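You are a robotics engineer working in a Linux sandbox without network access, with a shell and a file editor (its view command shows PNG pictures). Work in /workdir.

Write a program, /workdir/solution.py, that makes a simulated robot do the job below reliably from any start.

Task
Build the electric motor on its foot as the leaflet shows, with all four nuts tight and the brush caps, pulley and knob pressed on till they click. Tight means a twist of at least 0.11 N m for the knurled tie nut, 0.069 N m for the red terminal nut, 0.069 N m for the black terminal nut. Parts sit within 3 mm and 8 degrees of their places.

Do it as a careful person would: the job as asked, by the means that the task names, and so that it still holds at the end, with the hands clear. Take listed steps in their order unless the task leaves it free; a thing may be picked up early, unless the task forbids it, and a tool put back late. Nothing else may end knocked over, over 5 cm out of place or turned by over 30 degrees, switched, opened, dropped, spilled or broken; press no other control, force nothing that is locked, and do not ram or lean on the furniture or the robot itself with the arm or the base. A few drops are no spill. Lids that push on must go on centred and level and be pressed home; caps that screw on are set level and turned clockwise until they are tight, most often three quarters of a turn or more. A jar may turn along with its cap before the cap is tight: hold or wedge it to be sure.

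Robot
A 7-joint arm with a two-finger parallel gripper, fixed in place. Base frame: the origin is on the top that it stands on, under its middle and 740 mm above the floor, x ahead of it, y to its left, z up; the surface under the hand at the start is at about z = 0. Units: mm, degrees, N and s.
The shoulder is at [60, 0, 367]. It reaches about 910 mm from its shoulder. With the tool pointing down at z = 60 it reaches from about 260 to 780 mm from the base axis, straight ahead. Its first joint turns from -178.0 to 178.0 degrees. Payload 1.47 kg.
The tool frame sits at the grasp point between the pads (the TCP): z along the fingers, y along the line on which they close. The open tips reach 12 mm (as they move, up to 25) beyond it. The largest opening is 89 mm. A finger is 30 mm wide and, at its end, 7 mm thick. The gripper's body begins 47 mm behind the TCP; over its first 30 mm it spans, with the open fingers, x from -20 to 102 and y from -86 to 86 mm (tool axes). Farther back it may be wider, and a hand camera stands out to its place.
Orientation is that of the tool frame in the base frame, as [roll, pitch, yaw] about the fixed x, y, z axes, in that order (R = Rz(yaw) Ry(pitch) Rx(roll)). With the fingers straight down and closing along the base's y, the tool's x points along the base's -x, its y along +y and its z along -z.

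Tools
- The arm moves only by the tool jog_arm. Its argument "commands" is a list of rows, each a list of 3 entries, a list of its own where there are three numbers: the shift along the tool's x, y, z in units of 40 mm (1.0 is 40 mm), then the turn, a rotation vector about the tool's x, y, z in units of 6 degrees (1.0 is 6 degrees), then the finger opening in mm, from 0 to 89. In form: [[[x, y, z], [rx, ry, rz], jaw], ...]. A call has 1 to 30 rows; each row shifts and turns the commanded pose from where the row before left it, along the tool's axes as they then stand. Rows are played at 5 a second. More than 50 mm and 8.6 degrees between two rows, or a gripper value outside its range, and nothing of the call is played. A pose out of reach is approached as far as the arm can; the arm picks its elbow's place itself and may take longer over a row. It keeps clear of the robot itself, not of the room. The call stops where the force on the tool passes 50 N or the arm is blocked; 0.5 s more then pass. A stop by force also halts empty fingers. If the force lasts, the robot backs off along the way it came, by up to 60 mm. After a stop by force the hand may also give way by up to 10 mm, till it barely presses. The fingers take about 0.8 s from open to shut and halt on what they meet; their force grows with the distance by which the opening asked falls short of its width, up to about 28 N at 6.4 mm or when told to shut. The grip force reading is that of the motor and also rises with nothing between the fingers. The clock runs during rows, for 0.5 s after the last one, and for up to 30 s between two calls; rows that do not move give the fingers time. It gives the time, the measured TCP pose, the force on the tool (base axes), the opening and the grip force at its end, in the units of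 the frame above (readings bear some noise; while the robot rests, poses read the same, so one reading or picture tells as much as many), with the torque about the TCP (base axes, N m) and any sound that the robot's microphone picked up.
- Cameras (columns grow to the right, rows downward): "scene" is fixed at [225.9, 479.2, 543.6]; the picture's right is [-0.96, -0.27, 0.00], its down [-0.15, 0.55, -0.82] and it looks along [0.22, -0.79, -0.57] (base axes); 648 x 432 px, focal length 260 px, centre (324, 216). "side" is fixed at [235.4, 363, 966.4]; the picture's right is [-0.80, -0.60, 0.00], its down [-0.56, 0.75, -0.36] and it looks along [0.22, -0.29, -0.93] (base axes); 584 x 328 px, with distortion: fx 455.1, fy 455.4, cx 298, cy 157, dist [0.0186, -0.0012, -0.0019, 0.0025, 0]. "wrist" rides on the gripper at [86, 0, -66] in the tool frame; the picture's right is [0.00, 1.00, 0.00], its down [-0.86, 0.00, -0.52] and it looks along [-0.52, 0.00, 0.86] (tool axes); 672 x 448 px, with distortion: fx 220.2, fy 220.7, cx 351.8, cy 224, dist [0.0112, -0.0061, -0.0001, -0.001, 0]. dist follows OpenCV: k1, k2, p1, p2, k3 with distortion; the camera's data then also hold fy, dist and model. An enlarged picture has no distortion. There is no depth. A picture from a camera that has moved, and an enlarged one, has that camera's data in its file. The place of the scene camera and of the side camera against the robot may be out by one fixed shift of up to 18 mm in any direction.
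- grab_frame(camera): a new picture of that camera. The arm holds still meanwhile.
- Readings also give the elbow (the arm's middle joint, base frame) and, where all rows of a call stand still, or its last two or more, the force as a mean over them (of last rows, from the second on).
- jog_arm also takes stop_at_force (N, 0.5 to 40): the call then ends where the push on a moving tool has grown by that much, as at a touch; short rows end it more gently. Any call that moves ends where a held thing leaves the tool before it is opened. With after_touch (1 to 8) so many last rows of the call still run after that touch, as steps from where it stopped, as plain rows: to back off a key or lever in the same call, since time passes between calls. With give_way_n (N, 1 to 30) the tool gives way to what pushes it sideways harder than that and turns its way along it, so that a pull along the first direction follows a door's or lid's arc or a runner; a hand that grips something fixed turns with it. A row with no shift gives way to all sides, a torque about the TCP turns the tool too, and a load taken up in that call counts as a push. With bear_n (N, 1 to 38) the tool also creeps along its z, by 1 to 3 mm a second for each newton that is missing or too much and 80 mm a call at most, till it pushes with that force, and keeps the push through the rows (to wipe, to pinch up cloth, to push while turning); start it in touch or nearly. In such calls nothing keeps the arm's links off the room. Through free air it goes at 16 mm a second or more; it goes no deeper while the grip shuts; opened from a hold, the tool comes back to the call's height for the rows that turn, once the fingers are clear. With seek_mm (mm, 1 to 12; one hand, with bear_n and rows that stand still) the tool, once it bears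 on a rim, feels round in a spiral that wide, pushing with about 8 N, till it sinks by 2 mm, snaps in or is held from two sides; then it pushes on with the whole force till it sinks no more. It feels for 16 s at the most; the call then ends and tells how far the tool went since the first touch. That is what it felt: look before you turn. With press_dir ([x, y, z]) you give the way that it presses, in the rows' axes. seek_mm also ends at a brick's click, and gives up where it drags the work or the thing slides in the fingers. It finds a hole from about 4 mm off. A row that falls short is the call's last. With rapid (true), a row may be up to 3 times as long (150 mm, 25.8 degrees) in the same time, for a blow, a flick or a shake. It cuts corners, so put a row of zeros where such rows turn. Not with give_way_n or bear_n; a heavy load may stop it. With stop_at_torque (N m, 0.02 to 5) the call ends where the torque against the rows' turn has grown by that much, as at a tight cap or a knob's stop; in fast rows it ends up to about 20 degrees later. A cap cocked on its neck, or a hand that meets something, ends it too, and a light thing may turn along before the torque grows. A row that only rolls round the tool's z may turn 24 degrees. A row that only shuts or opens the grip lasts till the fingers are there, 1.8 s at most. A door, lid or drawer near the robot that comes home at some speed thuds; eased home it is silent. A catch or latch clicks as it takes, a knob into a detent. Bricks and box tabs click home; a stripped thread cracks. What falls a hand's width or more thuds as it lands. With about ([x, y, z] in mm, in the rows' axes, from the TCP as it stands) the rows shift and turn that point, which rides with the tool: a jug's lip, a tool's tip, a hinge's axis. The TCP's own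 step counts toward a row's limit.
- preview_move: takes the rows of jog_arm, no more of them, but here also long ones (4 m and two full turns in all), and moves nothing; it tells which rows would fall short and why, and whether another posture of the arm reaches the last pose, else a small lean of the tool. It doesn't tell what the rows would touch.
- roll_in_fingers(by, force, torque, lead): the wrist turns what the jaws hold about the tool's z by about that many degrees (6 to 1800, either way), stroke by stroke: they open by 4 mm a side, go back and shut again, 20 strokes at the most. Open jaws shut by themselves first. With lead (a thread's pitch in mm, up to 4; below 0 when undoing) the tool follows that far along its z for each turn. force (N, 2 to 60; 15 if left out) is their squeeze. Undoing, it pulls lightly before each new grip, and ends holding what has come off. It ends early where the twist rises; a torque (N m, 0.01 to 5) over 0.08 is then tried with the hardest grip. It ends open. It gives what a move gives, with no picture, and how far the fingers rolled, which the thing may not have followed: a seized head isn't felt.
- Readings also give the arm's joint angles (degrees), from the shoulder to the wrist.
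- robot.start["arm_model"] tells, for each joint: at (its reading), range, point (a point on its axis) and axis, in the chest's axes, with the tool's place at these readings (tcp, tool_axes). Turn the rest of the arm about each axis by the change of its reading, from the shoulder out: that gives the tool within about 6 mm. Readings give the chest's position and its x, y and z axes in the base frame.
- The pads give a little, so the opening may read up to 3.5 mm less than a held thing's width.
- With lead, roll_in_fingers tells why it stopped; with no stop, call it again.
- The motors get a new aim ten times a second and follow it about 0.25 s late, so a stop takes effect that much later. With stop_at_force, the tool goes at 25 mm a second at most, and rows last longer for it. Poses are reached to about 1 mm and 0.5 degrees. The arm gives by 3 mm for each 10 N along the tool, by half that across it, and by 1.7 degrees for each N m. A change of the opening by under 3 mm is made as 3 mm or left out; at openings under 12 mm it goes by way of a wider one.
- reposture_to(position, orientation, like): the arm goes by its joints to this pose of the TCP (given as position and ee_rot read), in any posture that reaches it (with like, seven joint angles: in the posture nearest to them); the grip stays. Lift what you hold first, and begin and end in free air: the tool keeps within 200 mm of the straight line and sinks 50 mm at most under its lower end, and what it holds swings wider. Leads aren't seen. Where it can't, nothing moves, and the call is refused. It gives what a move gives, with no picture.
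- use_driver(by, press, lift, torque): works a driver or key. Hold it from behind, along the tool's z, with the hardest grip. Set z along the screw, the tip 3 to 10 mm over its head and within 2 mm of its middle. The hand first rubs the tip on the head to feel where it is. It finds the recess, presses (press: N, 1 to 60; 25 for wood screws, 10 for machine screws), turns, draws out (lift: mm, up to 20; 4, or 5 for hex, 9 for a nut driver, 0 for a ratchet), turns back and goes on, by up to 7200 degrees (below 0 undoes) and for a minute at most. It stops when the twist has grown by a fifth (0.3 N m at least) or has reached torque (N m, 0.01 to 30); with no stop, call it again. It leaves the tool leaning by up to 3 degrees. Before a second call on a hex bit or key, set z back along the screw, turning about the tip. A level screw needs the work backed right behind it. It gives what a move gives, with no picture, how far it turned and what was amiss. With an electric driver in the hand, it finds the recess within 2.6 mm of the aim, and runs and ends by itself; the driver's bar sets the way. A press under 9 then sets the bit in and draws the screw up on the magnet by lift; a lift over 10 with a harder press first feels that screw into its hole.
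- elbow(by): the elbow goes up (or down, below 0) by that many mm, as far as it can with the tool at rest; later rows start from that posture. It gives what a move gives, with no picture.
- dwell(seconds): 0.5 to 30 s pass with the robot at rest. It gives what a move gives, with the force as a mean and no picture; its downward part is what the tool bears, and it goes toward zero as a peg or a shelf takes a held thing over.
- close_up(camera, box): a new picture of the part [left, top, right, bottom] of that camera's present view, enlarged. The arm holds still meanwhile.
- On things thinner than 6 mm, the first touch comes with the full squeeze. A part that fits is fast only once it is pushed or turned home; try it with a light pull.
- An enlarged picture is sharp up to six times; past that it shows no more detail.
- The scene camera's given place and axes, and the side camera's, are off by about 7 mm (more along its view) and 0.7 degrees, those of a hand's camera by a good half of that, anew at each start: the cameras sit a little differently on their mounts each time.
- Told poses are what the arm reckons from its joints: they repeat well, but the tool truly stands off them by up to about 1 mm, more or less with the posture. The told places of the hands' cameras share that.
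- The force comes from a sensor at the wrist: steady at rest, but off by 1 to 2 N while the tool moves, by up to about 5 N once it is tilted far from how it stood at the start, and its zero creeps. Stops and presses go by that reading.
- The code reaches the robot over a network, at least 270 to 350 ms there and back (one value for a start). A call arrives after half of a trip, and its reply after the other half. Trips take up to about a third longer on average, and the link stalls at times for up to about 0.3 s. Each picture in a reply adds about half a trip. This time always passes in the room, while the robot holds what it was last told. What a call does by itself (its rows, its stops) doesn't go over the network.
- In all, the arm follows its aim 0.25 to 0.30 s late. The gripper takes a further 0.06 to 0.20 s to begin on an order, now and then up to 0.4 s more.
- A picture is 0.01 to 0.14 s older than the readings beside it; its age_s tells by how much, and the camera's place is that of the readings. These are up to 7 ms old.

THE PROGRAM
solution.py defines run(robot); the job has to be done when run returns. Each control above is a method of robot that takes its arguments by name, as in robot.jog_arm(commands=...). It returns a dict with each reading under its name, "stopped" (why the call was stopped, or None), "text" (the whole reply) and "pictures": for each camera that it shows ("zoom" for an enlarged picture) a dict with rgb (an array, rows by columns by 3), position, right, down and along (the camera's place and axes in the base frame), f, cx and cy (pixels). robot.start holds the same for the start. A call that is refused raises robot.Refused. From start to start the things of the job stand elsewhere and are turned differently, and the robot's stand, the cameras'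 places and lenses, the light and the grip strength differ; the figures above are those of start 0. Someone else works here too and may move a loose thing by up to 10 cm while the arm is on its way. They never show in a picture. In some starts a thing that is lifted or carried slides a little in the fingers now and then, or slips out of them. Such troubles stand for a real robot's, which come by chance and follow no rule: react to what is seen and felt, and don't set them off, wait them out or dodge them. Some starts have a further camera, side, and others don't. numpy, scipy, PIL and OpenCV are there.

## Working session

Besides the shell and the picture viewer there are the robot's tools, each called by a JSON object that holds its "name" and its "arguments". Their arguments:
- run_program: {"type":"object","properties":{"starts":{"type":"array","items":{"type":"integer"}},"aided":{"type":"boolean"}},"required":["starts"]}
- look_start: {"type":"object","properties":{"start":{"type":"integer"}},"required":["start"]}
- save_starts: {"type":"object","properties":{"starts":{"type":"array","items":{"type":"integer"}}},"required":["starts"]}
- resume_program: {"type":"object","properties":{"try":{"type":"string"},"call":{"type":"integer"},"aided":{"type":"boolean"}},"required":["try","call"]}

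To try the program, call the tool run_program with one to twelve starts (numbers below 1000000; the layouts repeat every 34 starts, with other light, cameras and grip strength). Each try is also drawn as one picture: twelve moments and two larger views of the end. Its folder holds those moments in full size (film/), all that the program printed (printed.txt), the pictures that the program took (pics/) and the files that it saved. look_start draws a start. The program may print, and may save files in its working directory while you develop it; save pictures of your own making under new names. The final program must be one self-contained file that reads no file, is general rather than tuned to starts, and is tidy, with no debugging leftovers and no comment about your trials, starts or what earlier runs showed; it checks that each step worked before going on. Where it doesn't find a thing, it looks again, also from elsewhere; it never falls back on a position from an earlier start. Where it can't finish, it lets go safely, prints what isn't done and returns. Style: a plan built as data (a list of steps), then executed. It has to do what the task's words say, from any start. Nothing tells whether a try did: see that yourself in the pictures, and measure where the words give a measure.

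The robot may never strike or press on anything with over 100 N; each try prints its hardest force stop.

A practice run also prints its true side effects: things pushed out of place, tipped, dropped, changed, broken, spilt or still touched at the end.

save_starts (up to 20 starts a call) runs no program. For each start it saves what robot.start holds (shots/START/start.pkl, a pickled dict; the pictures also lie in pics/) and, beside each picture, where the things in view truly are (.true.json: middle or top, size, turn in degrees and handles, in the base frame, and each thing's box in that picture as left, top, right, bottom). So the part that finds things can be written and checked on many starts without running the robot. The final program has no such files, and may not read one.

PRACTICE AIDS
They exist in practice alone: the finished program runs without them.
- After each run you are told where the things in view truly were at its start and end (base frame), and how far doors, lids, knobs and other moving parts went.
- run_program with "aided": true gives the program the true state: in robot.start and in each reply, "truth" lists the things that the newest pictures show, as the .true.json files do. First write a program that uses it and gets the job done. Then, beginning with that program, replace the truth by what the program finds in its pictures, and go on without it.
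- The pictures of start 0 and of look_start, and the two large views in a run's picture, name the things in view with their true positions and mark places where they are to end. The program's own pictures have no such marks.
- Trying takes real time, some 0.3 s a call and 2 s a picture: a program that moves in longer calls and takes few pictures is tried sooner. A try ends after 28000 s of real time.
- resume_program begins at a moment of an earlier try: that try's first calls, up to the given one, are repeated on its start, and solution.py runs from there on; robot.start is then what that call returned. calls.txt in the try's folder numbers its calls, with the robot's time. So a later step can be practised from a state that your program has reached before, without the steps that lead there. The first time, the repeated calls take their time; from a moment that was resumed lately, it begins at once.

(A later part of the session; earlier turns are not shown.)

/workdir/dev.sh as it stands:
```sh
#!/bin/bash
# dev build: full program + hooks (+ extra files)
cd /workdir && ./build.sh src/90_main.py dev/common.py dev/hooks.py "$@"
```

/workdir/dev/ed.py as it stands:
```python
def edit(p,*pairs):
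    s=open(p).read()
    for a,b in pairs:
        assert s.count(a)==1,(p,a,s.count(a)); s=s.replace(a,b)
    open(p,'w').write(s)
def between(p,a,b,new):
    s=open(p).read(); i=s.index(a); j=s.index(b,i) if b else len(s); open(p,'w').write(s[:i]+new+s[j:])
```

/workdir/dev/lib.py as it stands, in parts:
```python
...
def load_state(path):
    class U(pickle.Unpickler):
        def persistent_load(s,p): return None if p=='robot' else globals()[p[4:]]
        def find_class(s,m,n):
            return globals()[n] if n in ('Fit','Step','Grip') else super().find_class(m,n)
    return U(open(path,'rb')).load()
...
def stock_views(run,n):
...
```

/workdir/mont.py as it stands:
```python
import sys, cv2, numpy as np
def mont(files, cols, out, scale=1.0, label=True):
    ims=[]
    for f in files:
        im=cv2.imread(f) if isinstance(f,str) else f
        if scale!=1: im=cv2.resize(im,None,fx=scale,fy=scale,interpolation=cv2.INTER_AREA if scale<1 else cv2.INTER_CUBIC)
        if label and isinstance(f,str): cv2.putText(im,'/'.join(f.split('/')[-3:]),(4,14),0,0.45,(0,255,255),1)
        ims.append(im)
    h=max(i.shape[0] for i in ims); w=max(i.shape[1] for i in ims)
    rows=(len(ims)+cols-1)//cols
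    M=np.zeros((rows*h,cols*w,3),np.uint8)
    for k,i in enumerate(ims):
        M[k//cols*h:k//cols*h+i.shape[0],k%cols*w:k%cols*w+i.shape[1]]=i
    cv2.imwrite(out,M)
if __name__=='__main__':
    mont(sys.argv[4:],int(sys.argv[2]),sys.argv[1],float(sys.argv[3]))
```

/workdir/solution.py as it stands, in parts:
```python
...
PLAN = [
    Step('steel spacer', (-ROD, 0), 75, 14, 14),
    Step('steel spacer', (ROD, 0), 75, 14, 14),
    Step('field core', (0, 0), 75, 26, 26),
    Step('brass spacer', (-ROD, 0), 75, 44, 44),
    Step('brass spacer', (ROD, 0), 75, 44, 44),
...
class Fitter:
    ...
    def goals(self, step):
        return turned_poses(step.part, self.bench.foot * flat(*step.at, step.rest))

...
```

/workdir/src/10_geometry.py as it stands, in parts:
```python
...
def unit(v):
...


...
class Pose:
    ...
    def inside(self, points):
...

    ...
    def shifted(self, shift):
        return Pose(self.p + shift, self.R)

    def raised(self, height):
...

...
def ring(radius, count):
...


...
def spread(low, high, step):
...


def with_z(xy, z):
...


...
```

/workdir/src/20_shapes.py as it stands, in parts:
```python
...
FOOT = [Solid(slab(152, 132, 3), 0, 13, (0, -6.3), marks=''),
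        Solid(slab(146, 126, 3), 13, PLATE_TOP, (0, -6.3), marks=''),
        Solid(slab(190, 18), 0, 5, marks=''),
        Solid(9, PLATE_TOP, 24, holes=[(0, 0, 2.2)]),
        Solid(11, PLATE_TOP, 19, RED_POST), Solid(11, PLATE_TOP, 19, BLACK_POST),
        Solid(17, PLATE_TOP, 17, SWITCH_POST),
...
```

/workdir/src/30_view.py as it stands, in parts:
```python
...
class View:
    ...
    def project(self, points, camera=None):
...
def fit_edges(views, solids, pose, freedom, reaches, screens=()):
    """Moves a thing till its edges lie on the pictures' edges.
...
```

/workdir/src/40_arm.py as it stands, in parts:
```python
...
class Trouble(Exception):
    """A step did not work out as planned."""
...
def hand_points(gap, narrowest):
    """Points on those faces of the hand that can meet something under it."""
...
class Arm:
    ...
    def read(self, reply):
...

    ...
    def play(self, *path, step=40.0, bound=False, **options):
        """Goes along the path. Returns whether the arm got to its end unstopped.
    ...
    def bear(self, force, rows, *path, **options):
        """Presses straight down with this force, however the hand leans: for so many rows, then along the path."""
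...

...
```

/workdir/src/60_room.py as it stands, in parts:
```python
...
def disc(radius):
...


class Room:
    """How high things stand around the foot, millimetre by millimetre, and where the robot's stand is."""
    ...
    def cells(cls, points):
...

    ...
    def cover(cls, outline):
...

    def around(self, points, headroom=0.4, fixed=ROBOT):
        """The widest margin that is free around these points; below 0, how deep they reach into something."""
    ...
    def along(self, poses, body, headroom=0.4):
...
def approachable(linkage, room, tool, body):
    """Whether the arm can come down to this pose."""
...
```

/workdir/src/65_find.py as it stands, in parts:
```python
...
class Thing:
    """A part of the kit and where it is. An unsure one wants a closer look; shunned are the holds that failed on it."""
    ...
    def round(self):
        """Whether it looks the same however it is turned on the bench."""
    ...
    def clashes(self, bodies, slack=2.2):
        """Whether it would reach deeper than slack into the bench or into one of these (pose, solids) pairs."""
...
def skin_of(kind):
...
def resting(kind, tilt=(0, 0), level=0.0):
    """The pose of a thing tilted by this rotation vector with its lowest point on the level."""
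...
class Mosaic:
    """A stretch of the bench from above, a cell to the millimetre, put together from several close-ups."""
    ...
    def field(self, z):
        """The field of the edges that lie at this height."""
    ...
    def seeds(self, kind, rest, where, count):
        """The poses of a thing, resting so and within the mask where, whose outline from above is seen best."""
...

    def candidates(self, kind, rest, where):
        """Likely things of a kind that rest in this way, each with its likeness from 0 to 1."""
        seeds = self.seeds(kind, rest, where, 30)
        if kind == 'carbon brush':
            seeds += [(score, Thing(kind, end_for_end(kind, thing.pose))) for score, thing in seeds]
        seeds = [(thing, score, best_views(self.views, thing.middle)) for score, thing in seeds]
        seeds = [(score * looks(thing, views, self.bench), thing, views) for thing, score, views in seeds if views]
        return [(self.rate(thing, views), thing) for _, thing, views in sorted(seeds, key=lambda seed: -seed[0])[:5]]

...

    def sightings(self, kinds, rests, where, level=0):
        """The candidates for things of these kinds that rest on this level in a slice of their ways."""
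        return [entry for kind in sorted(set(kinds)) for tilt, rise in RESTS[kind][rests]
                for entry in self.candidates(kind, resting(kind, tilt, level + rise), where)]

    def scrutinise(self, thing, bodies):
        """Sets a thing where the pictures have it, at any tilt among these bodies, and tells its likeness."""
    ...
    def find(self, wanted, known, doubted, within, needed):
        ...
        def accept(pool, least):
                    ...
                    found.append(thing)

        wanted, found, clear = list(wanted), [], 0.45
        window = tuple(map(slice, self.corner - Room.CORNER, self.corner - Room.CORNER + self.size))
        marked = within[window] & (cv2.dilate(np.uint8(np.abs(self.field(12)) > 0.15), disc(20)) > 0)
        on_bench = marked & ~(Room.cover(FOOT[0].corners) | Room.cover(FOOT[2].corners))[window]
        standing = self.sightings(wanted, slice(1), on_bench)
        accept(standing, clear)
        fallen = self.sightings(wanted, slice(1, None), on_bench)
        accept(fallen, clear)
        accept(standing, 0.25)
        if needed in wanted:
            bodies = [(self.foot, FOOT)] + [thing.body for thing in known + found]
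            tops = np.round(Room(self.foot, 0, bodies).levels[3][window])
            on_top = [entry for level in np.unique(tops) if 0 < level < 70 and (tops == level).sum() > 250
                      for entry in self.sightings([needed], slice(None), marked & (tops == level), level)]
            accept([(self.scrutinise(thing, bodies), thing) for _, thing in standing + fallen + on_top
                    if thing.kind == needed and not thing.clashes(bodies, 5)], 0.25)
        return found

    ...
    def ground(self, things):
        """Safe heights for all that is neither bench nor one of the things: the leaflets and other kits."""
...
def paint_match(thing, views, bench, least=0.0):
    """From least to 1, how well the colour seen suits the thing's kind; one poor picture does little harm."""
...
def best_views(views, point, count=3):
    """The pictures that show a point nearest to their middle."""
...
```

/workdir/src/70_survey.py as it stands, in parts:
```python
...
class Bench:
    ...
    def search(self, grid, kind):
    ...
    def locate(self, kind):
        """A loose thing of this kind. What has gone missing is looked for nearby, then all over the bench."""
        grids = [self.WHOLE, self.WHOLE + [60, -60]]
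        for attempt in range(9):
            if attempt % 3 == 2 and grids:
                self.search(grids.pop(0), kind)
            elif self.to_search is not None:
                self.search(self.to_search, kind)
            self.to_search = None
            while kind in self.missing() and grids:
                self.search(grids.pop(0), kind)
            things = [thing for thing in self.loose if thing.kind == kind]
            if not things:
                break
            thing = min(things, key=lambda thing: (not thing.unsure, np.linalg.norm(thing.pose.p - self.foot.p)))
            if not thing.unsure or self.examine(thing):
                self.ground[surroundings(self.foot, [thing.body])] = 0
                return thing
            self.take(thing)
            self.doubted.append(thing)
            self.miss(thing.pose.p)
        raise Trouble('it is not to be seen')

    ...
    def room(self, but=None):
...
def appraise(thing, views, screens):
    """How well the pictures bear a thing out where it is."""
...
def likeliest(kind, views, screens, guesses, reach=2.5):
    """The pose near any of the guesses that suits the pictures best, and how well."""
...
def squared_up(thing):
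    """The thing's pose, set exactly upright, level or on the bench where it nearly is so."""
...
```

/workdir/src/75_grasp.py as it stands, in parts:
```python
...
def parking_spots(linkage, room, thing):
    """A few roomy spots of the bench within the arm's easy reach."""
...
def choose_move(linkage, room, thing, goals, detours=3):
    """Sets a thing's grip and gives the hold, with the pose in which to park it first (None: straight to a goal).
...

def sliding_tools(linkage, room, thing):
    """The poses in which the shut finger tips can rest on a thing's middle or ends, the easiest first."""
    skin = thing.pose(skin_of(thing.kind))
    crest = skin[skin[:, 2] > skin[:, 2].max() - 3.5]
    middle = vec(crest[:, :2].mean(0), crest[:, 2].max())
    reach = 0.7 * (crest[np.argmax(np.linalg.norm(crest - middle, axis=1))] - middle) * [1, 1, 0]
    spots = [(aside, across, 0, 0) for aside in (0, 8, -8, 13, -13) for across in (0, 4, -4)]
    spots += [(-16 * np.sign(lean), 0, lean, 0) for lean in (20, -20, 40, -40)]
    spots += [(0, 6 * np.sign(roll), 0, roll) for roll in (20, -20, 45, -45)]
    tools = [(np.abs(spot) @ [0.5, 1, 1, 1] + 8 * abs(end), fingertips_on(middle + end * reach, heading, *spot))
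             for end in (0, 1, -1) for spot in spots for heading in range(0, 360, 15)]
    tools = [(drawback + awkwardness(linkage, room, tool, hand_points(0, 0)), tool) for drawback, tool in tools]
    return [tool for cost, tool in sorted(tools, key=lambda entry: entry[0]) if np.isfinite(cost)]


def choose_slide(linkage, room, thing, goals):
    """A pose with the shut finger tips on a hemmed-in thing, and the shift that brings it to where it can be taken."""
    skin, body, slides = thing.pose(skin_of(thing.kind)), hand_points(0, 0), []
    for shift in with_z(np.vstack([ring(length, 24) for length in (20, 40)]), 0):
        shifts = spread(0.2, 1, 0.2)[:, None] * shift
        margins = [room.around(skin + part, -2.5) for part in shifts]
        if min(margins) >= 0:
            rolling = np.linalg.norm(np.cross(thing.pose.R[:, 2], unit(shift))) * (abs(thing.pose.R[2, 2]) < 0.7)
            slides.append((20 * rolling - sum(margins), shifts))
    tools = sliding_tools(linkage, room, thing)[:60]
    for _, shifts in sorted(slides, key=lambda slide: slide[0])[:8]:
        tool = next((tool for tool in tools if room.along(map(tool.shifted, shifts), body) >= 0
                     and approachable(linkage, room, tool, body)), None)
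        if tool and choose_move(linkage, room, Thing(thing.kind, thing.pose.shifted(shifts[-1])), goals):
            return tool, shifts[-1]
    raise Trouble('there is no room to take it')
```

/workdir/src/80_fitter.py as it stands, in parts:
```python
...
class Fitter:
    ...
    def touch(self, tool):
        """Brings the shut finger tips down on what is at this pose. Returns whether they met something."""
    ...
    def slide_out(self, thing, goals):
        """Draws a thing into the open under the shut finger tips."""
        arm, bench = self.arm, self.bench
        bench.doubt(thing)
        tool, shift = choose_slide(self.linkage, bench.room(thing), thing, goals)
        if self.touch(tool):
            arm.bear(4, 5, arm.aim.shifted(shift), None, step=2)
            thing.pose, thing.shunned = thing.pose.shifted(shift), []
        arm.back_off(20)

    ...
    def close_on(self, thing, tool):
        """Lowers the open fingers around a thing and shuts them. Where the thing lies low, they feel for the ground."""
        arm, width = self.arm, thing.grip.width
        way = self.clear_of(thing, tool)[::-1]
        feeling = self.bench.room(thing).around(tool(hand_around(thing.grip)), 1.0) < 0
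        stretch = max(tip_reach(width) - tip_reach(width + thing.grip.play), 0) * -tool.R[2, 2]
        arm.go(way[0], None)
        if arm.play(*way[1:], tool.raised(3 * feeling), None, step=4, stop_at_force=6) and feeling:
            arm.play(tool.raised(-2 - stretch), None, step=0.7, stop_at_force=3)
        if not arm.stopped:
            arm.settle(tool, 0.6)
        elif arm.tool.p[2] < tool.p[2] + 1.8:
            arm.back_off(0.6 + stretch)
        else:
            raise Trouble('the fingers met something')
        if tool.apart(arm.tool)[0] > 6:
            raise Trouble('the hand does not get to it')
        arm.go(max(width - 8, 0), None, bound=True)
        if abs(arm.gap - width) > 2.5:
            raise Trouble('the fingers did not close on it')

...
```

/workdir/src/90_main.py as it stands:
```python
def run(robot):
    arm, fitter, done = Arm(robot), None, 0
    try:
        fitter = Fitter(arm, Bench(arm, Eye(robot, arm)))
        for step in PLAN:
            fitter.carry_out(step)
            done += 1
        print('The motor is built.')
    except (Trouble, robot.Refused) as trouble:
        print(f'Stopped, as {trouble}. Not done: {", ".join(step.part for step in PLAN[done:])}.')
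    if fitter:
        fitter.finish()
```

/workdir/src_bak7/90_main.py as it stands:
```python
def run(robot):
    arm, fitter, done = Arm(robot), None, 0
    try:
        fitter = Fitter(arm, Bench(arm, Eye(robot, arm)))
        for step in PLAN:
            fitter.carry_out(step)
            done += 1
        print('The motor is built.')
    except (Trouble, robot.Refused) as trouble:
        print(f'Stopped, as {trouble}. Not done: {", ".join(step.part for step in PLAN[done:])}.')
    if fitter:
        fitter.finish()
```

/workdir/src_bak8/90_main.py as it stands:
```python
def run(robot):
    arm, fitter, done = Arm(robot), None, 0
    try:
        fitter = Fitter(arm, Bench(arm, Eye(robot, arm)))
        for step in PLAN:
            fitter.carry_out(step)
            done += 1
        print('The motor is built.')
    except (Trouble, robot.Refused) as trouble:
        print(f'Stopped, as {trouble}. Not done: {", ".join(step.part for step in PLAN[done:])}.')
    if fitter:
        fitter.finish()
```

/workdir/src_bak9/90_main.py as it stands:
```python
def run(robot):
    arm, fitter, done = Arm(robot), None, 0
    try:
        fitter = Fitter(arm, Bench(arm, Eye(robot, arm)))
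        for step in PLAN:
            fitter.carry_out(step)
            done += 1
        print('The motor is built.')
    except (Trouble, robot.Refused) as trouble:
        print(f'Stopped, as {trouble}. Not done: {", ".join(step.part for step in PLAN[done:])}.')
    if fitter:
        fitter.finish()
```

```bash
cd /workdir && sed -n '1354,1363p;1424,1435p' runs/062_start220/calls_full.txt | cut -c1-330; cat dev/common.py | head -40
```

```text
#755 jog_arm {'commands': 2}
   time: 1510.9 | position: [688.7, 143.4, 61.3] | ee_rot: [-179.9, -0.3, 142.4] | contact_force: [0.5, -0.5, 0.1] | ft_torque: [0.09, 0.07, -0.02] | finger_gap: 20.0 | gripper_force: 0.1 | joint angles: [12.1, 55.1, 0.9, 79.0, -0.8, 46.1, -129.3] | elbow: [323.9, 58.0, 491.9] | joints allow a turn about the tool's z of: [330.0,
#756 jog_arm {'commands': 10, 'stop_at_force': 6}
   time: 1513.7 | position: [689.0, 143.2, 28.8] | ee_rot: [-179.9, -0.4, 142.5] | contact_force: [0.6, -0.6, -0.2] | ft_torque: [0.1, 0.09, -0.01] | finger_gap: 20.0 | gripper_force: 0.0 | joint angles: [11.9, 59.3, 1.1, 77.3, -1.1, 43.8, -129.1] | elbow: [333.1, 59.2, 470.9] | joints allow a turn about the tool's z of: [330.0,
#757 jog_arm {'commands': 9, 'stop_at_force': 3}
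   time: 1516.4 | position: [689.0, 143.2, 24.3] | ee_rot: [-179.9, -0.4, 142.4] | contact_force: [0.5, -0.6, -0.1] | ft_torque: [0.1, 0.07, -0.02] | finger_gap: 20.0 | gripper_force: 0.1 | joint angles: [11.9, 59.9, 1.2, 77.0, -1.2, 43.4, -129.1] | elbow: [334.1, 58.9, 468.9] | joints allow a turn about the tool's z of: [330.0,
#758 jog_arm {'commands': 3}
   time: 1517.8 | position: [688.8, 143.2, 25.0] | ee_rot: [179.9, 0.3, 142.5] | contact_force: [0.6, -0.8, -0.2] | ft_torque: [0.13, 0.09, -0.01] | finger_gap: 20.0 | gripper_force: 0.0 | joint angles: [12.1, 59.4, 1.0, 78.1, -1.4, 42.3, -128.8] | elbow: [332.1, 60.0, 470.9] | joints allow a turn about the tool's z of: [330.0, 
#759 jog_arm {'commands': 2}
   time: 1519.8 | position: [690.3, 143.5, 28.2] | ee_rot: [179.8, 0.3, 142.4] | contact_force: [0.6, -0.6, 0.9] | mean force: [0.42, -0.55, 2.12] | ft_torque: [0.11, 0.09, -0.02] | finger_gap: 0.0 | gripper_force: 22.5 | joint angles: [12.1, 59.2, 1.0, 77.7, -1.4, 42.8, -128.8] | elbow: [331.9, 59.0, 472.0] | joints allow a tur
#794 jog_arm {'commands': 2}
   time: 1590.7 | position: [692.0, 143.9, 60.5] | ee_rot: [179.7, 0.2, 142.5] | contact_force: [0.4, -0.7, -0.1] | ft_torque: [0.1, 0.07, 0.0] | finger_gap: 12.9 | gripper_force: 0.0 | joint angles: [12.1, 55.5, 1.1, 78.6, -1.2, 45.5, -129.0] | elbow: [324.9, 58.1, 490.0] | joints allow a turn about the tool's z of: [330.0, -60
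#795 jog_arm {'commands': 10, 'stop_at_force': 6}
   time: 1593.5 | position: [692.2, 144.3, 28.7] | ee_rot: [-179.9, 0.1, 142.0] | contact_force: [0.8, -0.6, -0.1] | ft_torque: [0.09, 0.13, 0.0] | finger_gap: 12.9 | gripper_force: 0.1 | joint angles: [12.1, 59.8, 1.1, 76.4, -1.5, 43.9, -128.2] | elbow: [333.1, 59.9, 469.0] | joints allow a turn about the tool's z of: [330.0, -
#796 jog_arm {'commands': 9, 'stop_at_force': 3}
   time: 1596.2 | position: [692.0, 144.3, 23.7] | ee_rot: [-179.9, 0.1, 142.0] | contact_force: [0.5, -0.4, -0.1] | ft_torque: [0.06, 0.09, 0.0] | finger_gap: 12.9 | gripper_force: 0.0 | joint angles: [12.1, 60.4, 1.1, 76.1, -1.6, 43.5, -128.2] | elbow: [334.0, 60.0, 466.0] | joints allow a turn about the tool's z of: [330.0, -
#797 jog_arm {'commands': 3}
   time: 1597.6 | position: [691.8, 144.8, 25.6] | ee_rot: [179.9, -0.4, 142.5] | contact_force: [0.4, -0.4, -0.2] | ft_torque: [0.07, 0.07, -0.01] | finger_gap: 12.9 | gripper_force: 0.1 | joint angles: [11.7, 60.3, 1.6, 76.0, -1.5, 43.9, -129.0] | elbow: [334.0, 58.1, 466.9] | joints allow a turn about the tool's z of: [330.0,
#798 jog_arm {'commands': 3}
   time: 1599.1 | position: [692.6, 144.2, 25.6] | ee_rot: [-179.9, 0.1, 142.5] | contact_force: [0.6, -0.6, -0.1] | ft_torque: [0.09, 0.1, 0.0] | finger_gap: 12.9 | gripper_force: 0.1 | joint angles: [11.9, 60.3, 1.3, 76.1, -1.8, 43.7, -128.6] | elbow: [333.9, 59.1, 466.9] | joints allow a turn about the tool's z of: [330.0, -6
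#799 jog_arm {'commands': 2}
   time: 1600.9 | position: [693.5, 144.7, 28.1] | ee_rot: [180.0, 0.1, 142.3] | contact_force: [0.8, -0.3, 3.8] | mean force: [0.6, -0.37, 2.53] | ft_torque: [0.11, 0.14, -0.01] | finger_gap: 0.0 | gripper_force: 22.1 | joint angles: [11.9, 60.1, 1.3, 76.0, -1.7, 43.8, -128.4] | elbow: [334.1, 59.0, 467.9] | joints allow a turn
import pickle, os, time, json, glob
np.set_printoptions(precision=2,suppress=True,linewidth=200)
class Spy:
    """logs calls; counts them"""
    Refused=None
    def __init__(s,robot,n=0): s.r=robot; s.start=robot.start; s.Refused=robot.Refused; s.n=n; s.t=0; s.log=open('calls_full.txt','w')
    def __getattr__(s,name):
        f=getattr(s.r,name)
        def g(**k):
            r=f(**k); s.n+=1; s.t=r.get('time',s.t)
            s.log.write('#%d %s %s\n'%(s.n,name,{a:(b if a!='commands' else len(b)) for a,b in k.items()}))
            if 'position' in r: s.log.write('   '+' | '.join(l for l in r['text'].split('\n') if not l.startswith('chest') and not l.startswith('truth'))[:900]+'\n')
            s.log.flush(); return r
        return g
def save_state(name,spy,**objs):
    class P(pickle.Pickler):
        def persistent_id(s,o):
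            if o is spy: return 'robot'
            if isinstance(o,type) and o.__module__==Pose.__module__: return 'cls:'+o.__name__
    with open(f'state_{name}.pkl','wb') as f: P(f).dump(dict(objs,n=spy.n))
    print('STATE',name,'call',spy.n)
def load_state(path,spy):
    class U(pickle.Unpickler):
        def persistent_load(s,p): return spy if p=='robot' else globals()[p[4:]]
    d=U(open(path,'rb')).load(); spy.n=d['n']; return d
def note(tag,view,items=()):
    im=view.rgb[:,:,::-1].copy()
    for it in items:
        pts,n=view.edges(it[1],it[0],1.0)
        for u in view.project(it[0](pts)): cv2.circle(im,tuple(np.round(u*8).astype(int)),7,it[2] if len(it)>2 else (0,255,0),-1,cv2.LINE_AA,3)
    note.n=getattr(note,'n',0)+1; os.makedirs('o',exist_ok=True); cv2.imwrite('o/%03d_%s.jpg'%(note.n,tag.replace(' ','_')),im)
```

```bash
cd /workdir && ls runs/062_start217/stock_*.pkl | wc -l && grep -n "stock" runs/062_start217/trace.txt | awk -F: '{print NR": "$2}' | cut -c1-90 | sed -n 6,14p && python3 - <<'E'
exec(open('/workdir/dev/lib.py').read())
import re
L=[l for l in open('runs/062_start217/trace.txt') if ' stock ' in l]
n=[i+1 for i,l in enumerate(L) if l.startswith('#1054')][0]
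st=load_state('runs/062_start217/state_14.pkl'); b=st['f'].bench
d,V=stock_views('062_start217',n); foot=d['foot']
p=np.array([399,327,13.]); c=Room.cells(foot.inside(p)[None]); print(n,foot.inside(p),'range',b.range[c],'ground',b.ground[c])
vs=best_views(V,p,4); print(len(V),len(vs))
ims=[]
for v in V:
    u=v.project(p).astype(int); im=cv2.copyMakeBorder(v.rgb[:,:,::-1],100,100,100,100,0)[max(u[1],0):max(u[1],0)+200,max(u[0],0):max(u[0],0)+200]
    ims.append(cv2.resize(im,(400,400)))
cv2.imwrite('v/m.png',np.hstack(ims))
m=Mosaic(foot,V,d['colour'])
where=np.zeros(m.size,bool); q=(foot.inside(p)[:2]-m.corner).astype(int); where[q[0]-20:q[0]+20,q[1]-20:q[1]+20]=True
for like,t in m.sightings(['pulley'],slice(None),where): print('%.2f'%like,foot.inside(t.middle).round(),round(t.pose.lean),'paint %.2f'%paint_match(t,best_views(V,t.middle),m.bench))
E
```

```text
41
6: #342 t683 stock missing [] low [('brass spacer', [85.0, 11.0, 12.0], 82)]
7: #370 t751 stock missing [] low [('brass spacer', [13.0, 7.0, 49.0], 87)]
8: #454 t886 stock missing [] low []
9: #557 t1082 stock missing [] low []
10: #704 t1385 stock missing [] low [('tie nut', [-12.0, -0.0, 63.0], 4)]
11: #778 t1546 stock missing [] low []
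12: #842 t1653 stock missing [] low [('carbon brush', [-73.0, 118.0, 3.0], 90)]
13: #1019 t1991 stock missing [] low [('pulley', [8.0, 37.0, 57.0], 176)]
14: #1054 t2095 stock missing ['pulley'] low []
14 [-0.3  79.98 13.  ] range [ True] ground [0.]
4 3
0.04 [ 5. 76.  5.] 0 paint 0.16
0.06 [-4. 76.  5.] 0 paint 0.17
0.04 [-1. 86.  5.] 0 paint 0.16
0.04 [-8. 68.  5.] 0 paint 0.17
0.03 [-17.  68.   5.] 0 paint 0.16
0.47 [ 1. 78. 13.] 90 paint 0.74
0.50 [-4. 80. 13.] 90 paint 0.83
0.16 [ 5. 77. 13.] 90 paint 0.41
0.03 [20. 64. 13.] 90 paint 0.12
0.06 [ 5. 88. 13.] 90 paint 0.16
0.05 [-2. 77.  8.] 180 paint 0.16
0.04 [ 7. 74.  8.] 180 paint 0.16
0.04 [ 3. 84.  8.] 180 paint 0.15
0.04 [-12.  74.   8.] 180 paint 0.17
```

View /workdir/v/m.png

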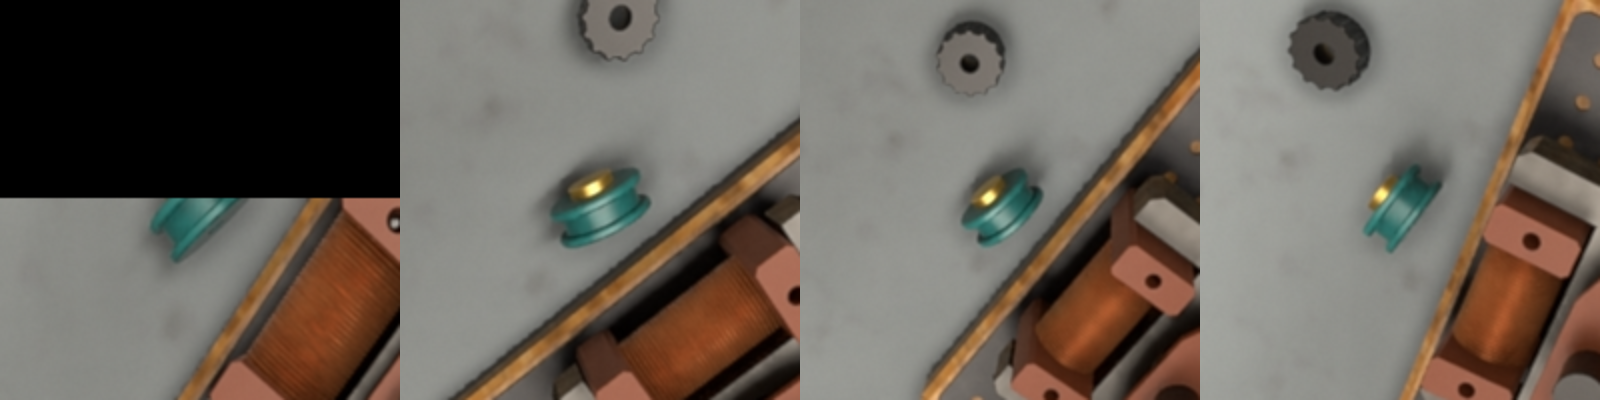

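```bash
cd /workdir && cat > dev/n6.py <<'E'
exec(open('/workdir/dev/lib.py').read())
import time
st=load_state('runs/062_start217/state_14.pkl'); b=st['f'].bench
p=np.array([399,327,13.])
for n in (14,15,16,17):
    d,V=stock_views('062_start217',n); foot=d['foot']; m=Mosaic(foot,V,d['colour'])
    window = tuple(map(slice, m.corner - Room.CORNER, m.corner - Room.CORNER + m.size))
    marked = b.range[window] & (cv2.dilate(np.uint8(np.abs(m.field(12)) > 0.15), disc(20)) > 0)
    on_bench = marked & ~(Room.cover(FOOT[0].corners) | Room.cover(FOOT[2].corners))[window]
    known=[Thing(t.kind,t.pose) for t in d['loose']+d['built'] if t.kind!='pulley']
    free=Room(foot,0,[(foot,FOOT)]+[t.body for t in known]).levels[3][window]==0
    for w in (on_bench,marked&free):
        t0=time.time(); S=m.seeds('pulley',resting('pulley',(0,90)),w,300); t1=time.time()
        r=[(i,round(float(s),1),foot.inside(t.middle).round()) for i,(s,t) in enumerate(S) if np.linalg.norm(t.middle-p)<7]
        print(n,len(V),len(S),r,'top',S[0][0],'%.1fs'%(t1-t0))
    t0=time.time(); print([(round(l,2),foot.inside(t.middle).round()) for l,t in m.candidates('pulley',resting('pulley',(0,90)),on_bench)],time.time()-t0)
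E
python3 dev/n6.py
```

```text
14 4 300 [(68, 12.0, array([ 1., 79., 13.])), (106, 9.8, array([-5., 79., 13.])), (111, 9.6, array([ 5., 77., 13.]))] top 22.144001 0.3s
14 4 295 [(64, 12.0, array([ 1., 79., 13.])), (99, 9.8, array([-5., 79., 13.])), (103, 9.6, array([ 5., 77., 13.]))] top 22.144001 0.1s
[(np.float64(0.03), array([-272.,   51.,   13.])), (np.float64(0.06), array([-179.,  205.,   13.])), (np.float64(0.04), array([ 87., 205.,  13.])), (np.float64(0.03), array([106., 206.,  13.])), (np.float64(0.02), array([-192.,  139.,   13.]))] 0.219343900680542
15 18 300 [(92, 11.2, array([ 3., 77., 13.])), (289, 7.3, array([-7., 79., 13.]))] top 16.24772 1.2s
15 18 300 [(85, 11.2, array([ 3., 77., 13.])), (268, 7.3, array([-7., 79., 13.]))] top 16.24772 0.2s
[(np.float64(0.02), array([-312.,   72.,   13.])), (np.float64(0.02), array([-302.,   72.,   13.])), (np.float64(0.02), array([-320.,   75.,   13.])), (np.float64(0.02), array([387., 135.,  13.])), (np.float64(0.04), array([82., 37., 13.]))] 0.524078369140625
16 18 300 [(118, 10.8, array([ 5., 77., 13.])), (195, 8.9, array([-5., 79., 13.]))] top 18.014656 1.1s
16 18 300 [(111, 10.8, array([ 5., 77., 13.])), (184, 8.9, array([-5., 79., 13.]))] top 18.014656 0.2s
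[(np.float64(0.04), array([-26.,  65.,  13.])), (np.float64(0.04), array([-35.,  65.,  13.])), (np.float64(0.05), array([-9., 65., 13.])), (np.float64(0.04), array([62., 64., 13.])), (np.float64(0.05), array([-54.,  65.,  13.]))] 0.45039939880371094
17 4 300 [(53, 12.5, array([ 1., 78., 13.])), (55, 12.3, array([ 3., 78., 13.])), (137, 8.4, array([-7., 80., 13.]))] top 21.658928 0.3s
17 4 298 [(48, 12.5, array([ 1., 78., 13.])), (50, 12.3, array([ 3., 78., 13.])), (127, 8.4, array([-7., 80., 13.]))] top 21.658928 0.1s
[(np.float64(0.02), array([-186.,  137.,   13.])), (np.float64(0.02), array([-175.,  199.,   13.])), (np.float64(0.02), array([-198.,  143.,   13.])), (np.float64(0.03), array([-153.,  199.,   13.])), (np.float64(0.02), array([-144.,  199.,   13.]))] 0.19321775436401367
```

```bash
cd /workdir && python3 - <<'E'
exec(open('/workdir/dev/ed.py').read())
edit('src/65_find.py',
("    def candidates(self, kind, rest, where):","    def candidates(self, kind, rest, where, count):"),
("seeds = self.seeds(kind, rest, where, 30)","seeds = self.seeds(kind, rest, where, count)"),
("    def sightings(self, kinds, rests, where, level=0):","    def sightings(self, kinds, rests, where, level=0, count=30):"),
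("resting(kind, tilt, level + rise), where)]","resting(kind, tilt, level + rise), where, count)]"),
("""        fallen = self.sightings(wanted, slice(1, None), on_bench)
        accept(fallen, clear)
""","""        accept(self.sightings(wanted, slice(1, None), on_bench), clear)
"""),
("""            on_top = [entry for level in np.unique(tops) if 0 < level < 70 and (tops == level).sum() > 250
                      for entry in self.sightings([needed], slice(None), marked & (tops == level), level)]
            accept([(self.scrutinise(thing, bodies), thing) for _, thing in standing + fallen + on_top
                    if thing.kind == needed and not thing.clashes(bodies, 5)], 0.25)
""","""            pool = self.sightings([needed], slice(None), on_bench, count=250)
            pool += [entry for level in np.unique(tops) if 0 < level < 70 and (tops == level).sum() > 250
                     for entry in self.sightings([needed], slice(None), marked & (tops == level), level)]
            accept([(self.scrutinise(thing, bodies), thing) for _, thing in pool if not thing.clashes(bodies, 5)], 0.25)
"""))
edit('src/80_fitter.py',("arm.play(tool.raised(-2 - stretch), None, step=0.7, stop_at_force=3)","arm.play(tool.raised(-4.5 - stretch), None, step=0.7, stop_at_force=3)"))
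between('src/75_grasp.py','def choose_slide(',None,'''def choose_slide(linkage, room, thing, goals):
    """A pose with the shut finger tips on a hemmed-in thing, and a shift for it.

    The shift brings it to where it can be taken or, where none does, nearest to the open bench.
    """
    skin, body, slides = thing.pose(skin_of(thing.kind)), hand_points(0, 0), []
    tools, spots = sliding_tools(linkage, room, thing)[:60], parking_spots(linkage, room, thing)
    for shift in with_z(np.vstack([ring(length, 24) for length in (20, 40)]), 0):
        shifts = spread(0.2, 1, 0.2)[:, None] * shift
        margins = [room.around(skin + part, -2.5) for part in shifts]
        tool = min(margins) >= 0 and next((tool for tool in tools if room.along(map(tool.shifted, shifts), body) >= 0
                                           and approachable(linkage, room, tool, body)), None)
        if tool:
            rolling = np.linalg.norm(np.cross(thing.pose.R[:, 2], unit(shift))) * (abs(thing.pose.R[2, 2]) < 0.7)
            way_left = min([np.linalg.norm(spot - thing.middle - shift) for spot in spots], default=0)
            slides.append(Slide(tool, shift, 20 * rolling - sum(margins), way_left))
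    if not slides:
        raise Trouble('there is no room to take it')
    for slide in sorted(slides, key=lambda slide: slide.drawback)[:8]:
        if choose_move(linkage, room, Thing(thing.kind, thing.pose.shifted(slide.shift)), goals):
            return slide
    return min(slides, key=lambda slide: slide.way_left)
''')
edit('src/75_grasp.py',("def sliding_tools(","Slide = namedtuple('Slide', 'tool shift drawback way_left')\n\n\ndef sliding_tools("))
edit('src/80_fitter.py',("""        tool, shift = choose_slide(self.linkage, bench.room(thing), thing, goals)
        if self.touch(tool):
            arm.bear(4, 5, arm.aim.shifted(shift), None, step=2)
            thing.pose, thing.shunned = thing.pose.shifted(shift), []
""","""        slide = choose_slide(self.linkage, bench.room(thing), thing, goals)
        if self.touch(slide.tool):
            arm.bear(4, 5, arm.aim.shifted(slide.shift), None, step=2)
            thing.pose, thing.shunned = thing.pose.shifted(slide.shift), []
"""))
E
cat > dev/n7.py <<'E'
exec(open('/workdir/dev/lib.py').read())
import re
for tr in sorted(glob.glob('/workdir/runs/06[12]*/trace.txt'))[int(sys.argv[1])::2]:
    run=tr.split('/')[-2]; seen=[]
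    for l in open(tr):
        m=re.search(r'EXAMINE (.*?) (True|False) o(\d+) views \d clarity ([\d.]+)',l)
        if m and float(m[4])<.52:
            d=load_state(f'/workdir/runs/{run}/examine_{m[3]}.pkl'); t=Thing(d['thing'].kind,d['thing'].pose); V=d['views']; sc=d['screens']
            if any(np.linalg.norm(t.middle-s)<3 for s in seen) or t.pose(skin_of(t.kind))[:,2].min()>3: continue
            seen.append(t.middle)
            best=likeliest(t.kind,V,sc,[t.pose]); p=squared_up(Thing(t.kind,best.pose))
            own=[appraise(Thing(t.kind,fit_edges([v],t.solids,p,[1.5,1.5,0,0,0,0],(2.5,1.5,1,.6),sc).pose),[v],sc).clarity for v in V]
            print(run[:3],run[9:],m[3],t.kind[:10].ljust(10),m[2][0],m[4],d['foot'].inside(t.middle).round().astype(int),round(p.lean),'own %.2f'%np.mean(own),np.round(own,2),'paint %.2f'%paint_match(t,V,d['colour']),flush=True)
E
(OMP_NUM_THREADS=1 timeout 500 python3 dev/n7.py 0 > v/a.txt 2>&1 & OMP_NUM_THREADS=1 timeout 500 python3 dev/n7.py 1 > v/b.txt 2>&1; wait); cat v/a.txt v/b.txt | awk '{for(i=1;i<=NF;i++) if($i=="own" && $(i+1)>0.4) print}' | cut -c1-130; cat v/a.txt v/b.txt | wc -l
```

```text
061 208 008 steel spac F 0.45 [-289  108    6] 0 own 0.44 [0.7  0.62 0.  ] paint 0.82
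061 208 020 steel spac T 0.45 [132 -26   7] 60 own 0.45 [0.39 0.25 0.71] paint 0.00
061 210 014 steel spac T 0.47 [-93 -75   7] 10 own 0.42 [0.77 0.29 0.2 ] paint 0.00
062 1071 012 steel spac F 0.1 [86  3  7] 90 own 0.42 [0.3  0.5  0.47] paint 0.75
062 1071 190 brass spac F 0.17 [86  3 11] 90 own 0.45 [0.27 0.72 0.35] paint 0.36
062 1071 220 brass spac T 0.46 [87 -2  5] 90 own 0.50 [0.5  0.63 0.37] paint 0.09
062 213 011 steel spac T 0.5 [ 96 112   7] 90 own 0.51 [0.45 0.53 0.55] paint 0.80
061 209 125 brush cap  T 0.46 [-21  68  13] 115 own 0.52 [0.45 0.63 0.46] paint 0.58
061 215 153 red nut    T 0.51 [-43 -97   9] 90 own 0.61 [0.73 0.48 0.62] paint 0.76
062 220 026 brass spac T 0.44 [-85 -19   7] 90 own 0.65 [0.69 0.59 0.69] paint 0.47
062 220 096 carbon bru T 0.42 [-137  142    3] 90 own 0.67 [0.61 0.78 0.63] paint 0.73
062 220 100 carbon bru T 0.51 [-140  142    1] 90 own 0.52 [0.13 0.81 0.61] paint 0.77
48
```

```bash
cd /workdir && python3 - <<'E'
exec(open('/workdir/dev/ed.py').read())
edit('src/70_survey.py',("""            if not things:
                break
""","""            if not things:
                self.doubted = []
                break
"""))
E
cat dev/x_res.py dev/x_stop.py; for s in 209 213 219 217 220; do grep STEP runs/062_start$s/trace.txt | tail -1; done
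```

```text
_run2=run
def run(robot):
    global RESUME
    if robot.start['time']>1:
        _S['spy']=spy=Spy(robot)
        for p in sorted(glob.glob('/workdir/runs/%s/state_*.pkl'%RUNS),key=os.path.getmtime):
            n=p.split('state_')[1][:-4]
            if not os.path.exists(os.path.dirname(p)+'/trace.txt'): continue
            line=[l for l in open(os.path.dirname(p)+'/trace.txt') if ' STEP %s '%n in l]
            if line and abs(int(line[0].split()[1][1:])-robot.start['time'])<1.5:
                if np.linalg.norm(load_state(p,spy)['f'].arm.tool.p-robot.start['position'])<1: RESUME=p; break
        else: raise SystemExit('no state')
    _run2(robot)
RUNS='0[3-9]*'
def EXTRA(f):
    i=int(RESUME.split('state_')[1][:-4])
    for step in PLAN[i:i+NSTEPS]: f.carry_out(step)
    print('done')
NSTEPS=2
#359 t645 STEP 7 brush plate sounds 
#1191 t2225 STEP 12 brush cap sounds 
#163 t307 STEP 3 brass spacer sounds 
#988 t1938 STEP 14 pulley sounds ['heard: snap']
#738 t1466 STEP 11 carbon brush sounds 
```

```bash
cd /workdir && cat > dev/n8.py <<'E'
exec(open('/workdir/dev/lib.py').read())
import time
for s,i,e in ((209,7,77),(213,12,180),(219,3,41)):
    f=load_state(f'runs/062_start{s}/state_{i}.pkl')['f']; b=f.bench; t=load_state(f'runs/062_start{s}/examine_{e:03d}.pkl')['thing']
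    t=Thing(t.kind,t.pose); old=min([x for x in b.loose if x.kind==t.kind],key=lambda x:np.linalg.norm(x.pose.p-b.foot.p)); b.loose.remove(old)
    t0=time.time()
    try:
        sl=choose_slide(f.linkage,b.room(),t,f.goals(PLAN[i])); print(s,b.foot.inside(t.middle),b.foot.R.T@sl.shift,round(180-sl.tool.lean),sl.drawback,sl.way_left,time.time()-t0)
    except Trouble as x: print(s,x,time.time()-t0)
E
python3 dev/n8.py; ./dev.sh dev/x_slip.py dev/x_res.py dev/x_stop.py; sed -i 's/^NSTEPS=2/NSTEPS=1/' solution.py
```

```text
209 [75.85 59.31 16.76] [31.73 24.36  0.  ] 0 -54.0 208.67627788229368 15.319776058197021
213 [-82.28 183.96   6.92] [-39.66  -5.19   0.  ] 0 -9.705799118650908 97.95523953638033 9.69456148147583
219 [-341.54 -172.73    6.82] [24.34 31.74  0.  ] 40 -48.16067175617768 155.34230060998792 54.85676646232605
2405 solution.py
```

{"name": "resume_program", "arguments": {"try": "062_start219", "call": 163}}

```text
start 219: the program ran to its end; ended at 621 s after 154 calls; force stops 0; side effects: none; picture: runs/064_start219/film.png
truly, at the start (base frame, mm): steel spacer middle [519.0, 154.0, 6.0], turned -50.0 degrees; brass spacer middle [390.0, 115.0, 8.0], turned 84.0 degrees; steel spacer middle [88.0, 285.0, 6.0], turned -104.0 degrees; brass spacer middle [373.0, 150.0, 8.0], turned 149.0 degrees; field core middle [310.0, 316.0, 9.0], turned -76.0 degrees; field coil middle [227.0, 186.0, 22.0], turned 102.0 degrees; motor armature middle [333.0, 207.0, 43.0], turned -122.0 degrees; brush plate middle [658.0, 382.0, 15.0], turned -9.0 degrees; carbon brush middle [320.0, 418.0, 16.0], turned -4.0 degrees; carbon brush middle [358.0, 416.0, 16.0], turned -4.0 degrees; copper switch wheel middle [475.0, 411.0, 6.0],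 turned -38.0 degrees; knurled tie nut middle [409.0, 200.0, 5.0], turned -168.0 degrees; knurled tie nut middle [462.0, 193.0, 5.0], turned -117.0 degrees; brush cap middle [499.0, 98.0, 8.0], turned -31.0 degrees; brush cap middle [664.0, 306.0, 8.0], turned -160.0 degrees; teal motor pulley middle [415.0, 404.0, 7.0], turned -151.0 degrees
truly, at the end (base frame, mm): steel spacer middle [459.0, 297.0, 20.0], turned -30.0 degrees; brass spacer middle [390.0, 115.0, 8.0], turned 84.0 degrees; steel spacer middle [543.0, 297.0, 20.0], turned -144.0 degrees; brass spacer middle [458.0, 297.0, 52.0], turned 103.0 degrees; field core middle [500.0, 310.0, 35.0], turned 0.0 degrees; field coil middle [227.0, 186.0, 22.0], turned 102.0 degrees; motor armature middle [333.0, 207.0, 43.0], turned -122.0 degrees; brush plate middle [658.0, 382.0, 15.0], turned -9.0 degrees; carbon brush middle [320.0, 418.0, 16.0], turned -4.0 degrees; carbon brush middle [358.0, 416.0, 16.0], turned -4.0 degrees; copper switch wheel middle [475.0, 411.0, 6.0], turned -38.0 degrees; knurled tie nut middle [409.0, 200.0, 5.0], turned -168.0 degrees; knurled tie nut middle [462.0, 193.0, 5.0], turned -117.0 degrees; brush cap middle [499.0, 98.0, 8.0], turned -31.0 degrees; brush cap middle [664.0, 306.0, 8.0], turned -160.0 degrees; teal motor pulley middle [415.0, 404.0, 7.0], turned -151.0 degrees
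The brass spacer: the arm was held up on its way.
done
```

{"name": "resume_program", "arguments": {"try": "062_start209", "call": 359}}

```text
start 209: the program ran to its end; ended at 771 s after 68 calls; force stops 0; side effects: none; picture: runs/065_start209/film.png
truly, at the start (base frame, mm): steel spacer middle [630.0, 84.0, 6.0], turned 174.0 degrees; brass spacer middle [402.0, 153.0, 8.0], turned 82.0 degrees; steel spacer middle [565.0, 380.0, 6.0], turned -178.0 degrees; brass spacer middle [629.0, 274.0, 8.0], turned 56.0 degrees; field core middle [536.0, 224.0, 9.0], turned -132.0 degrees; field coil middle [406.0, 273.0, 22.0], turned -6.0 degrees; motor armature middle [653.0, 318.0, 43.0], turned -123.0 degrees; brush plate middle [367.0, -82.0, 15.0], turned -128.0 degrees; copper switch wheel middle [469.0, -123.0, 6.0], turned 9.0 degrees; knurled tie nut middle [277.0, -54.0, 5.0], turned 171.0 degrees; knurled tie nut middle [282.0, -129.0, 5.0], turned -90.0 degrees; brush cap middle [377.0, 58.0, 8.0], turned 166.0 degrees; brush cap middle [166.0, -8.0, 8.0], turned 4.0 degrees; teal motor pulley middle [361.0, 179.0, 7.0], turned -128.0 degrees; cream switch knob middle [616.0, 433.0, 7.0], turned -26.0 degrees; red terminal nut middle [264.0, 27.0, 6.0], turned 1.0 degrees
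truly, at the end (base frame, mm): steel spacer middle [523.0, 103.0, 20.0], turned -176.0 degrees; brass spacer middle [522.0, 102.0, 52.0], turned 52.0 degrees; steel spacer middle [463.0, 43.0, 20.0], turned 151.0 degrees; brass spacer middle [463.0, 43.0, 52.0], turned 68.0 degrees; field core middle [502.0, 64.0, 35.0], turned -135.0 degrees; field coil middle [522.0, 44.0, 36.0], turned 45.0 degrees; motor armature middle [493.0, 73.0, 59.0], turned -142.0 degrees; brush plate middle [493.0, 73.0, 66.0], turned 45.0 degrees; copper switch wheel middle [469.0, -123.0, 6.0], turned 9.0 degrees; knurled tie nut middle [277.0, -54.0, 5.0], turned 171.0 degrees; knurled tie nut middle [282.0, -129.0, 5.0], turned -90.0 degrees; brush cap middle [377.0, 58.0, 8.0], turned 166.0 degrees; brush cap middle [166.0, -8.0, 8.0], turned 4.0 degrees; teal motor pulley middle [361.0, 179.0, 7.0], turned -128.0 degrees; cream switch knob middle [616.0, 433.0, 7.0], turned -26.0 degrees; red terminal nut middle [264.0, 27.0, 6.0], turned 1.0 degrees
The brush plate: the arm was held up on its way.
done
```

{"name": "resume_program", "arguments": {"try": "062_start220", "call": 738}}

```text
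start 220: the program crashed; ended at 1477 s after 0 calls; force stops 0; side effects: none; picture: runs/066_start220/film.png
truly, at the start (base frame, mm): steel spacer middle [598.0, 429.0, 6.0], turned 176.0 degrees; brass spacer middle [549.0, 488.0, 8.0], turned 95.0 degrees; steel spacer middle [379.0, 150.0, 6.0], turned 115.0 degrees; brass spacer middle [586.0, 322.0, 8.0], turned -145.0 degrees; field core middle [334.0, 325.0, 9.0], turned -10.0 degrees; field coil middle [519.0, 411.0, 22.0], turned 108.0 degrees; motor armature middle [850.0, 231.0, 43.0], turned -116.0 degrees; brush plate middle [379.0, 7.0, 15.0], turned -106.0 degrees; carbon brush middle [665.0, 213.0, 16.0], turned -138.0 degrees; carbon brush middle [636.0, 187.0, 16.0], turned -138.0 degrees; copper switch wheel middle [513.0, 43.0, 6.0], turned -12.0 degrees; knurled tie nut middle [201.0, 222.0, 5.0], turned -132.0 degrees; knurled tie nut middle [563.0, 271.0, 5.0], turned -45.0 degrees; brush cap middle [230.0, 23.0, 8.0], turned 81.0 degrees; brush cap middle [301.0, 56.0, 8.0], turned -101.0 degrees; teal motor pulley middle [640.0, 120.0, 7.0], turned 142.0 degrees
truly, at the end (base frame, mm): steel spacer middle [463.0, 114.0, 20.0], turned 166.0 degrees; brass spacer middle [463.0, 114.0, 52.0], turned -15.0 degrees; steel spacer middle [523.0, 173.0, 20.0], turned 155.0 degrees; brass spacer middle [523.0, 173.0, 52.0], turned 147.0 degrees; field core middle [503.0, 134.0, 35.0], turned -135.0 degrees; field coil middle [522.0, 114.0, 36.0], turned 45.0 degrees; motor armature middle [493.0, 144.0, 59.0], turned 148.0 degrees; brush plate middle [425.0, -8.0, 6.0], turned -178.0 degrees; carbon brush middle [503.0, 133.0, 68.0], turned -180.0 degrees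; carbon brush middle [692.0, 140.0, 3.0], turned 53.0 degrees; copper switch wheel middle [513.0, 43.0, 6.0], turned -12.0 degrees; knurled tie nut middle [463.0, 114.0, 73.0], turned -161.0 degrees; knurled tie nut middle [523.0, 173.0, 73.0], turned -55.0 degrees; brush cap middle [230.0, 23.0, 8.0], turned 81.0 degrees; brush cap middle [301.0, 56.0, 8.0], turned -101.0 degrees; teal motor pulley middle [640.0, 120.0, 7.0], turned 142.0 degrees
no state
```

```bash
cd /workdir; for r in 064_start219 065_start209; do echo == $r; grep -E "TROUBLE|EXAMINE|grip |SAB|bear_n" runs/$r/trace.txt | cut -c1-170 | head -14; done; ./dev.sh
```

```text
== 064_start219
#163 t0   grip brass spacer at [-128. -147.    0.] tilt 0 lean 0 world 0 twist 74 margin 12 touch 13.0 play 14
#176 t333 SAB drop brass spacer [-69. -56.  98.]
#176 t333 TROUBLE the arm was held up on its way in _carry2 insert set_part [-68. -57. 126.] 5.6 None
#206 t400   EXAMINE brass spacer False o005 views 3 clarity 0.16 at [75.43  3.74 21.15] lean 89.42 was [75.43  3.74 21.15] 89.42 paint 0.17
#234 t454   EXAMINE brass spacer True o008 views 3 clarity 0.53 at [ -70.9  -117.37    6.9 ] lean 90.0 was [ -80.29 -108.36    0.  ] 0.0 paint 0.74
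#234 t454   grip brass spacer at [ -71. -117.    7.] tilt 90 lean 125 world 35 twist -59 margin 3 touch 9.0 play 14 PARK [  48. -260.    7.] tilt 90 fall 0.12
#266 t517   EXAMINE brass spacer True o014 views 3 clarity 0.6 at [  48.51 -261.37    6.9 ] lean 90.0 was [  47.95 -259.84    6.9 ] 90.0 paint 0.72
#266 t517   grip brass spacer at [  49. -261.    7.] tilt 90 lean 30 world 60 twist -4 margin 12 touch 5.0 play 14 PARK [  40. -260.    2.] tilt 0 fall 2.22
#298 t582   EXAMINE brass spacer True o020 views 3 clarity 0.69 at [  39.95 -261.09    0.  ] lean 0.0 was [  40. -260.    0.] 0.0 paint 0.77
#298 t582   grip brass spacer at [  40. -261.    0.] tilt 0 lean 0 world 0 twist -4 margin 12 touch 13.0 play 14
== 065_start209
#359 t0   grip brush plate at [198.  20.   9.] tilt 0 lean 0 world 0 twist 67 margin 12 touch 3.25 play 14
#373 t672 SAB drop brush plate [ 51.  16. 124.]
#373 t672 TROUBLE the arm was held up on its way in _carry2 insert set_part [ 51.  16. 144.] 40.4 None
#403 t720   EXAMINE brush plate True o005 views 3 clarity 0.74 at [193.52  26.18   8.96] lean 0.0 was [193.93  26.32   9.  ] 0.0 paint 0.85
#403 t720   grip brush plate at [194.  26.   9.] tilt 0 lean 0 world 0 twist 67 margin 6 touch 3.25 play 14
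2357 solution.py
```

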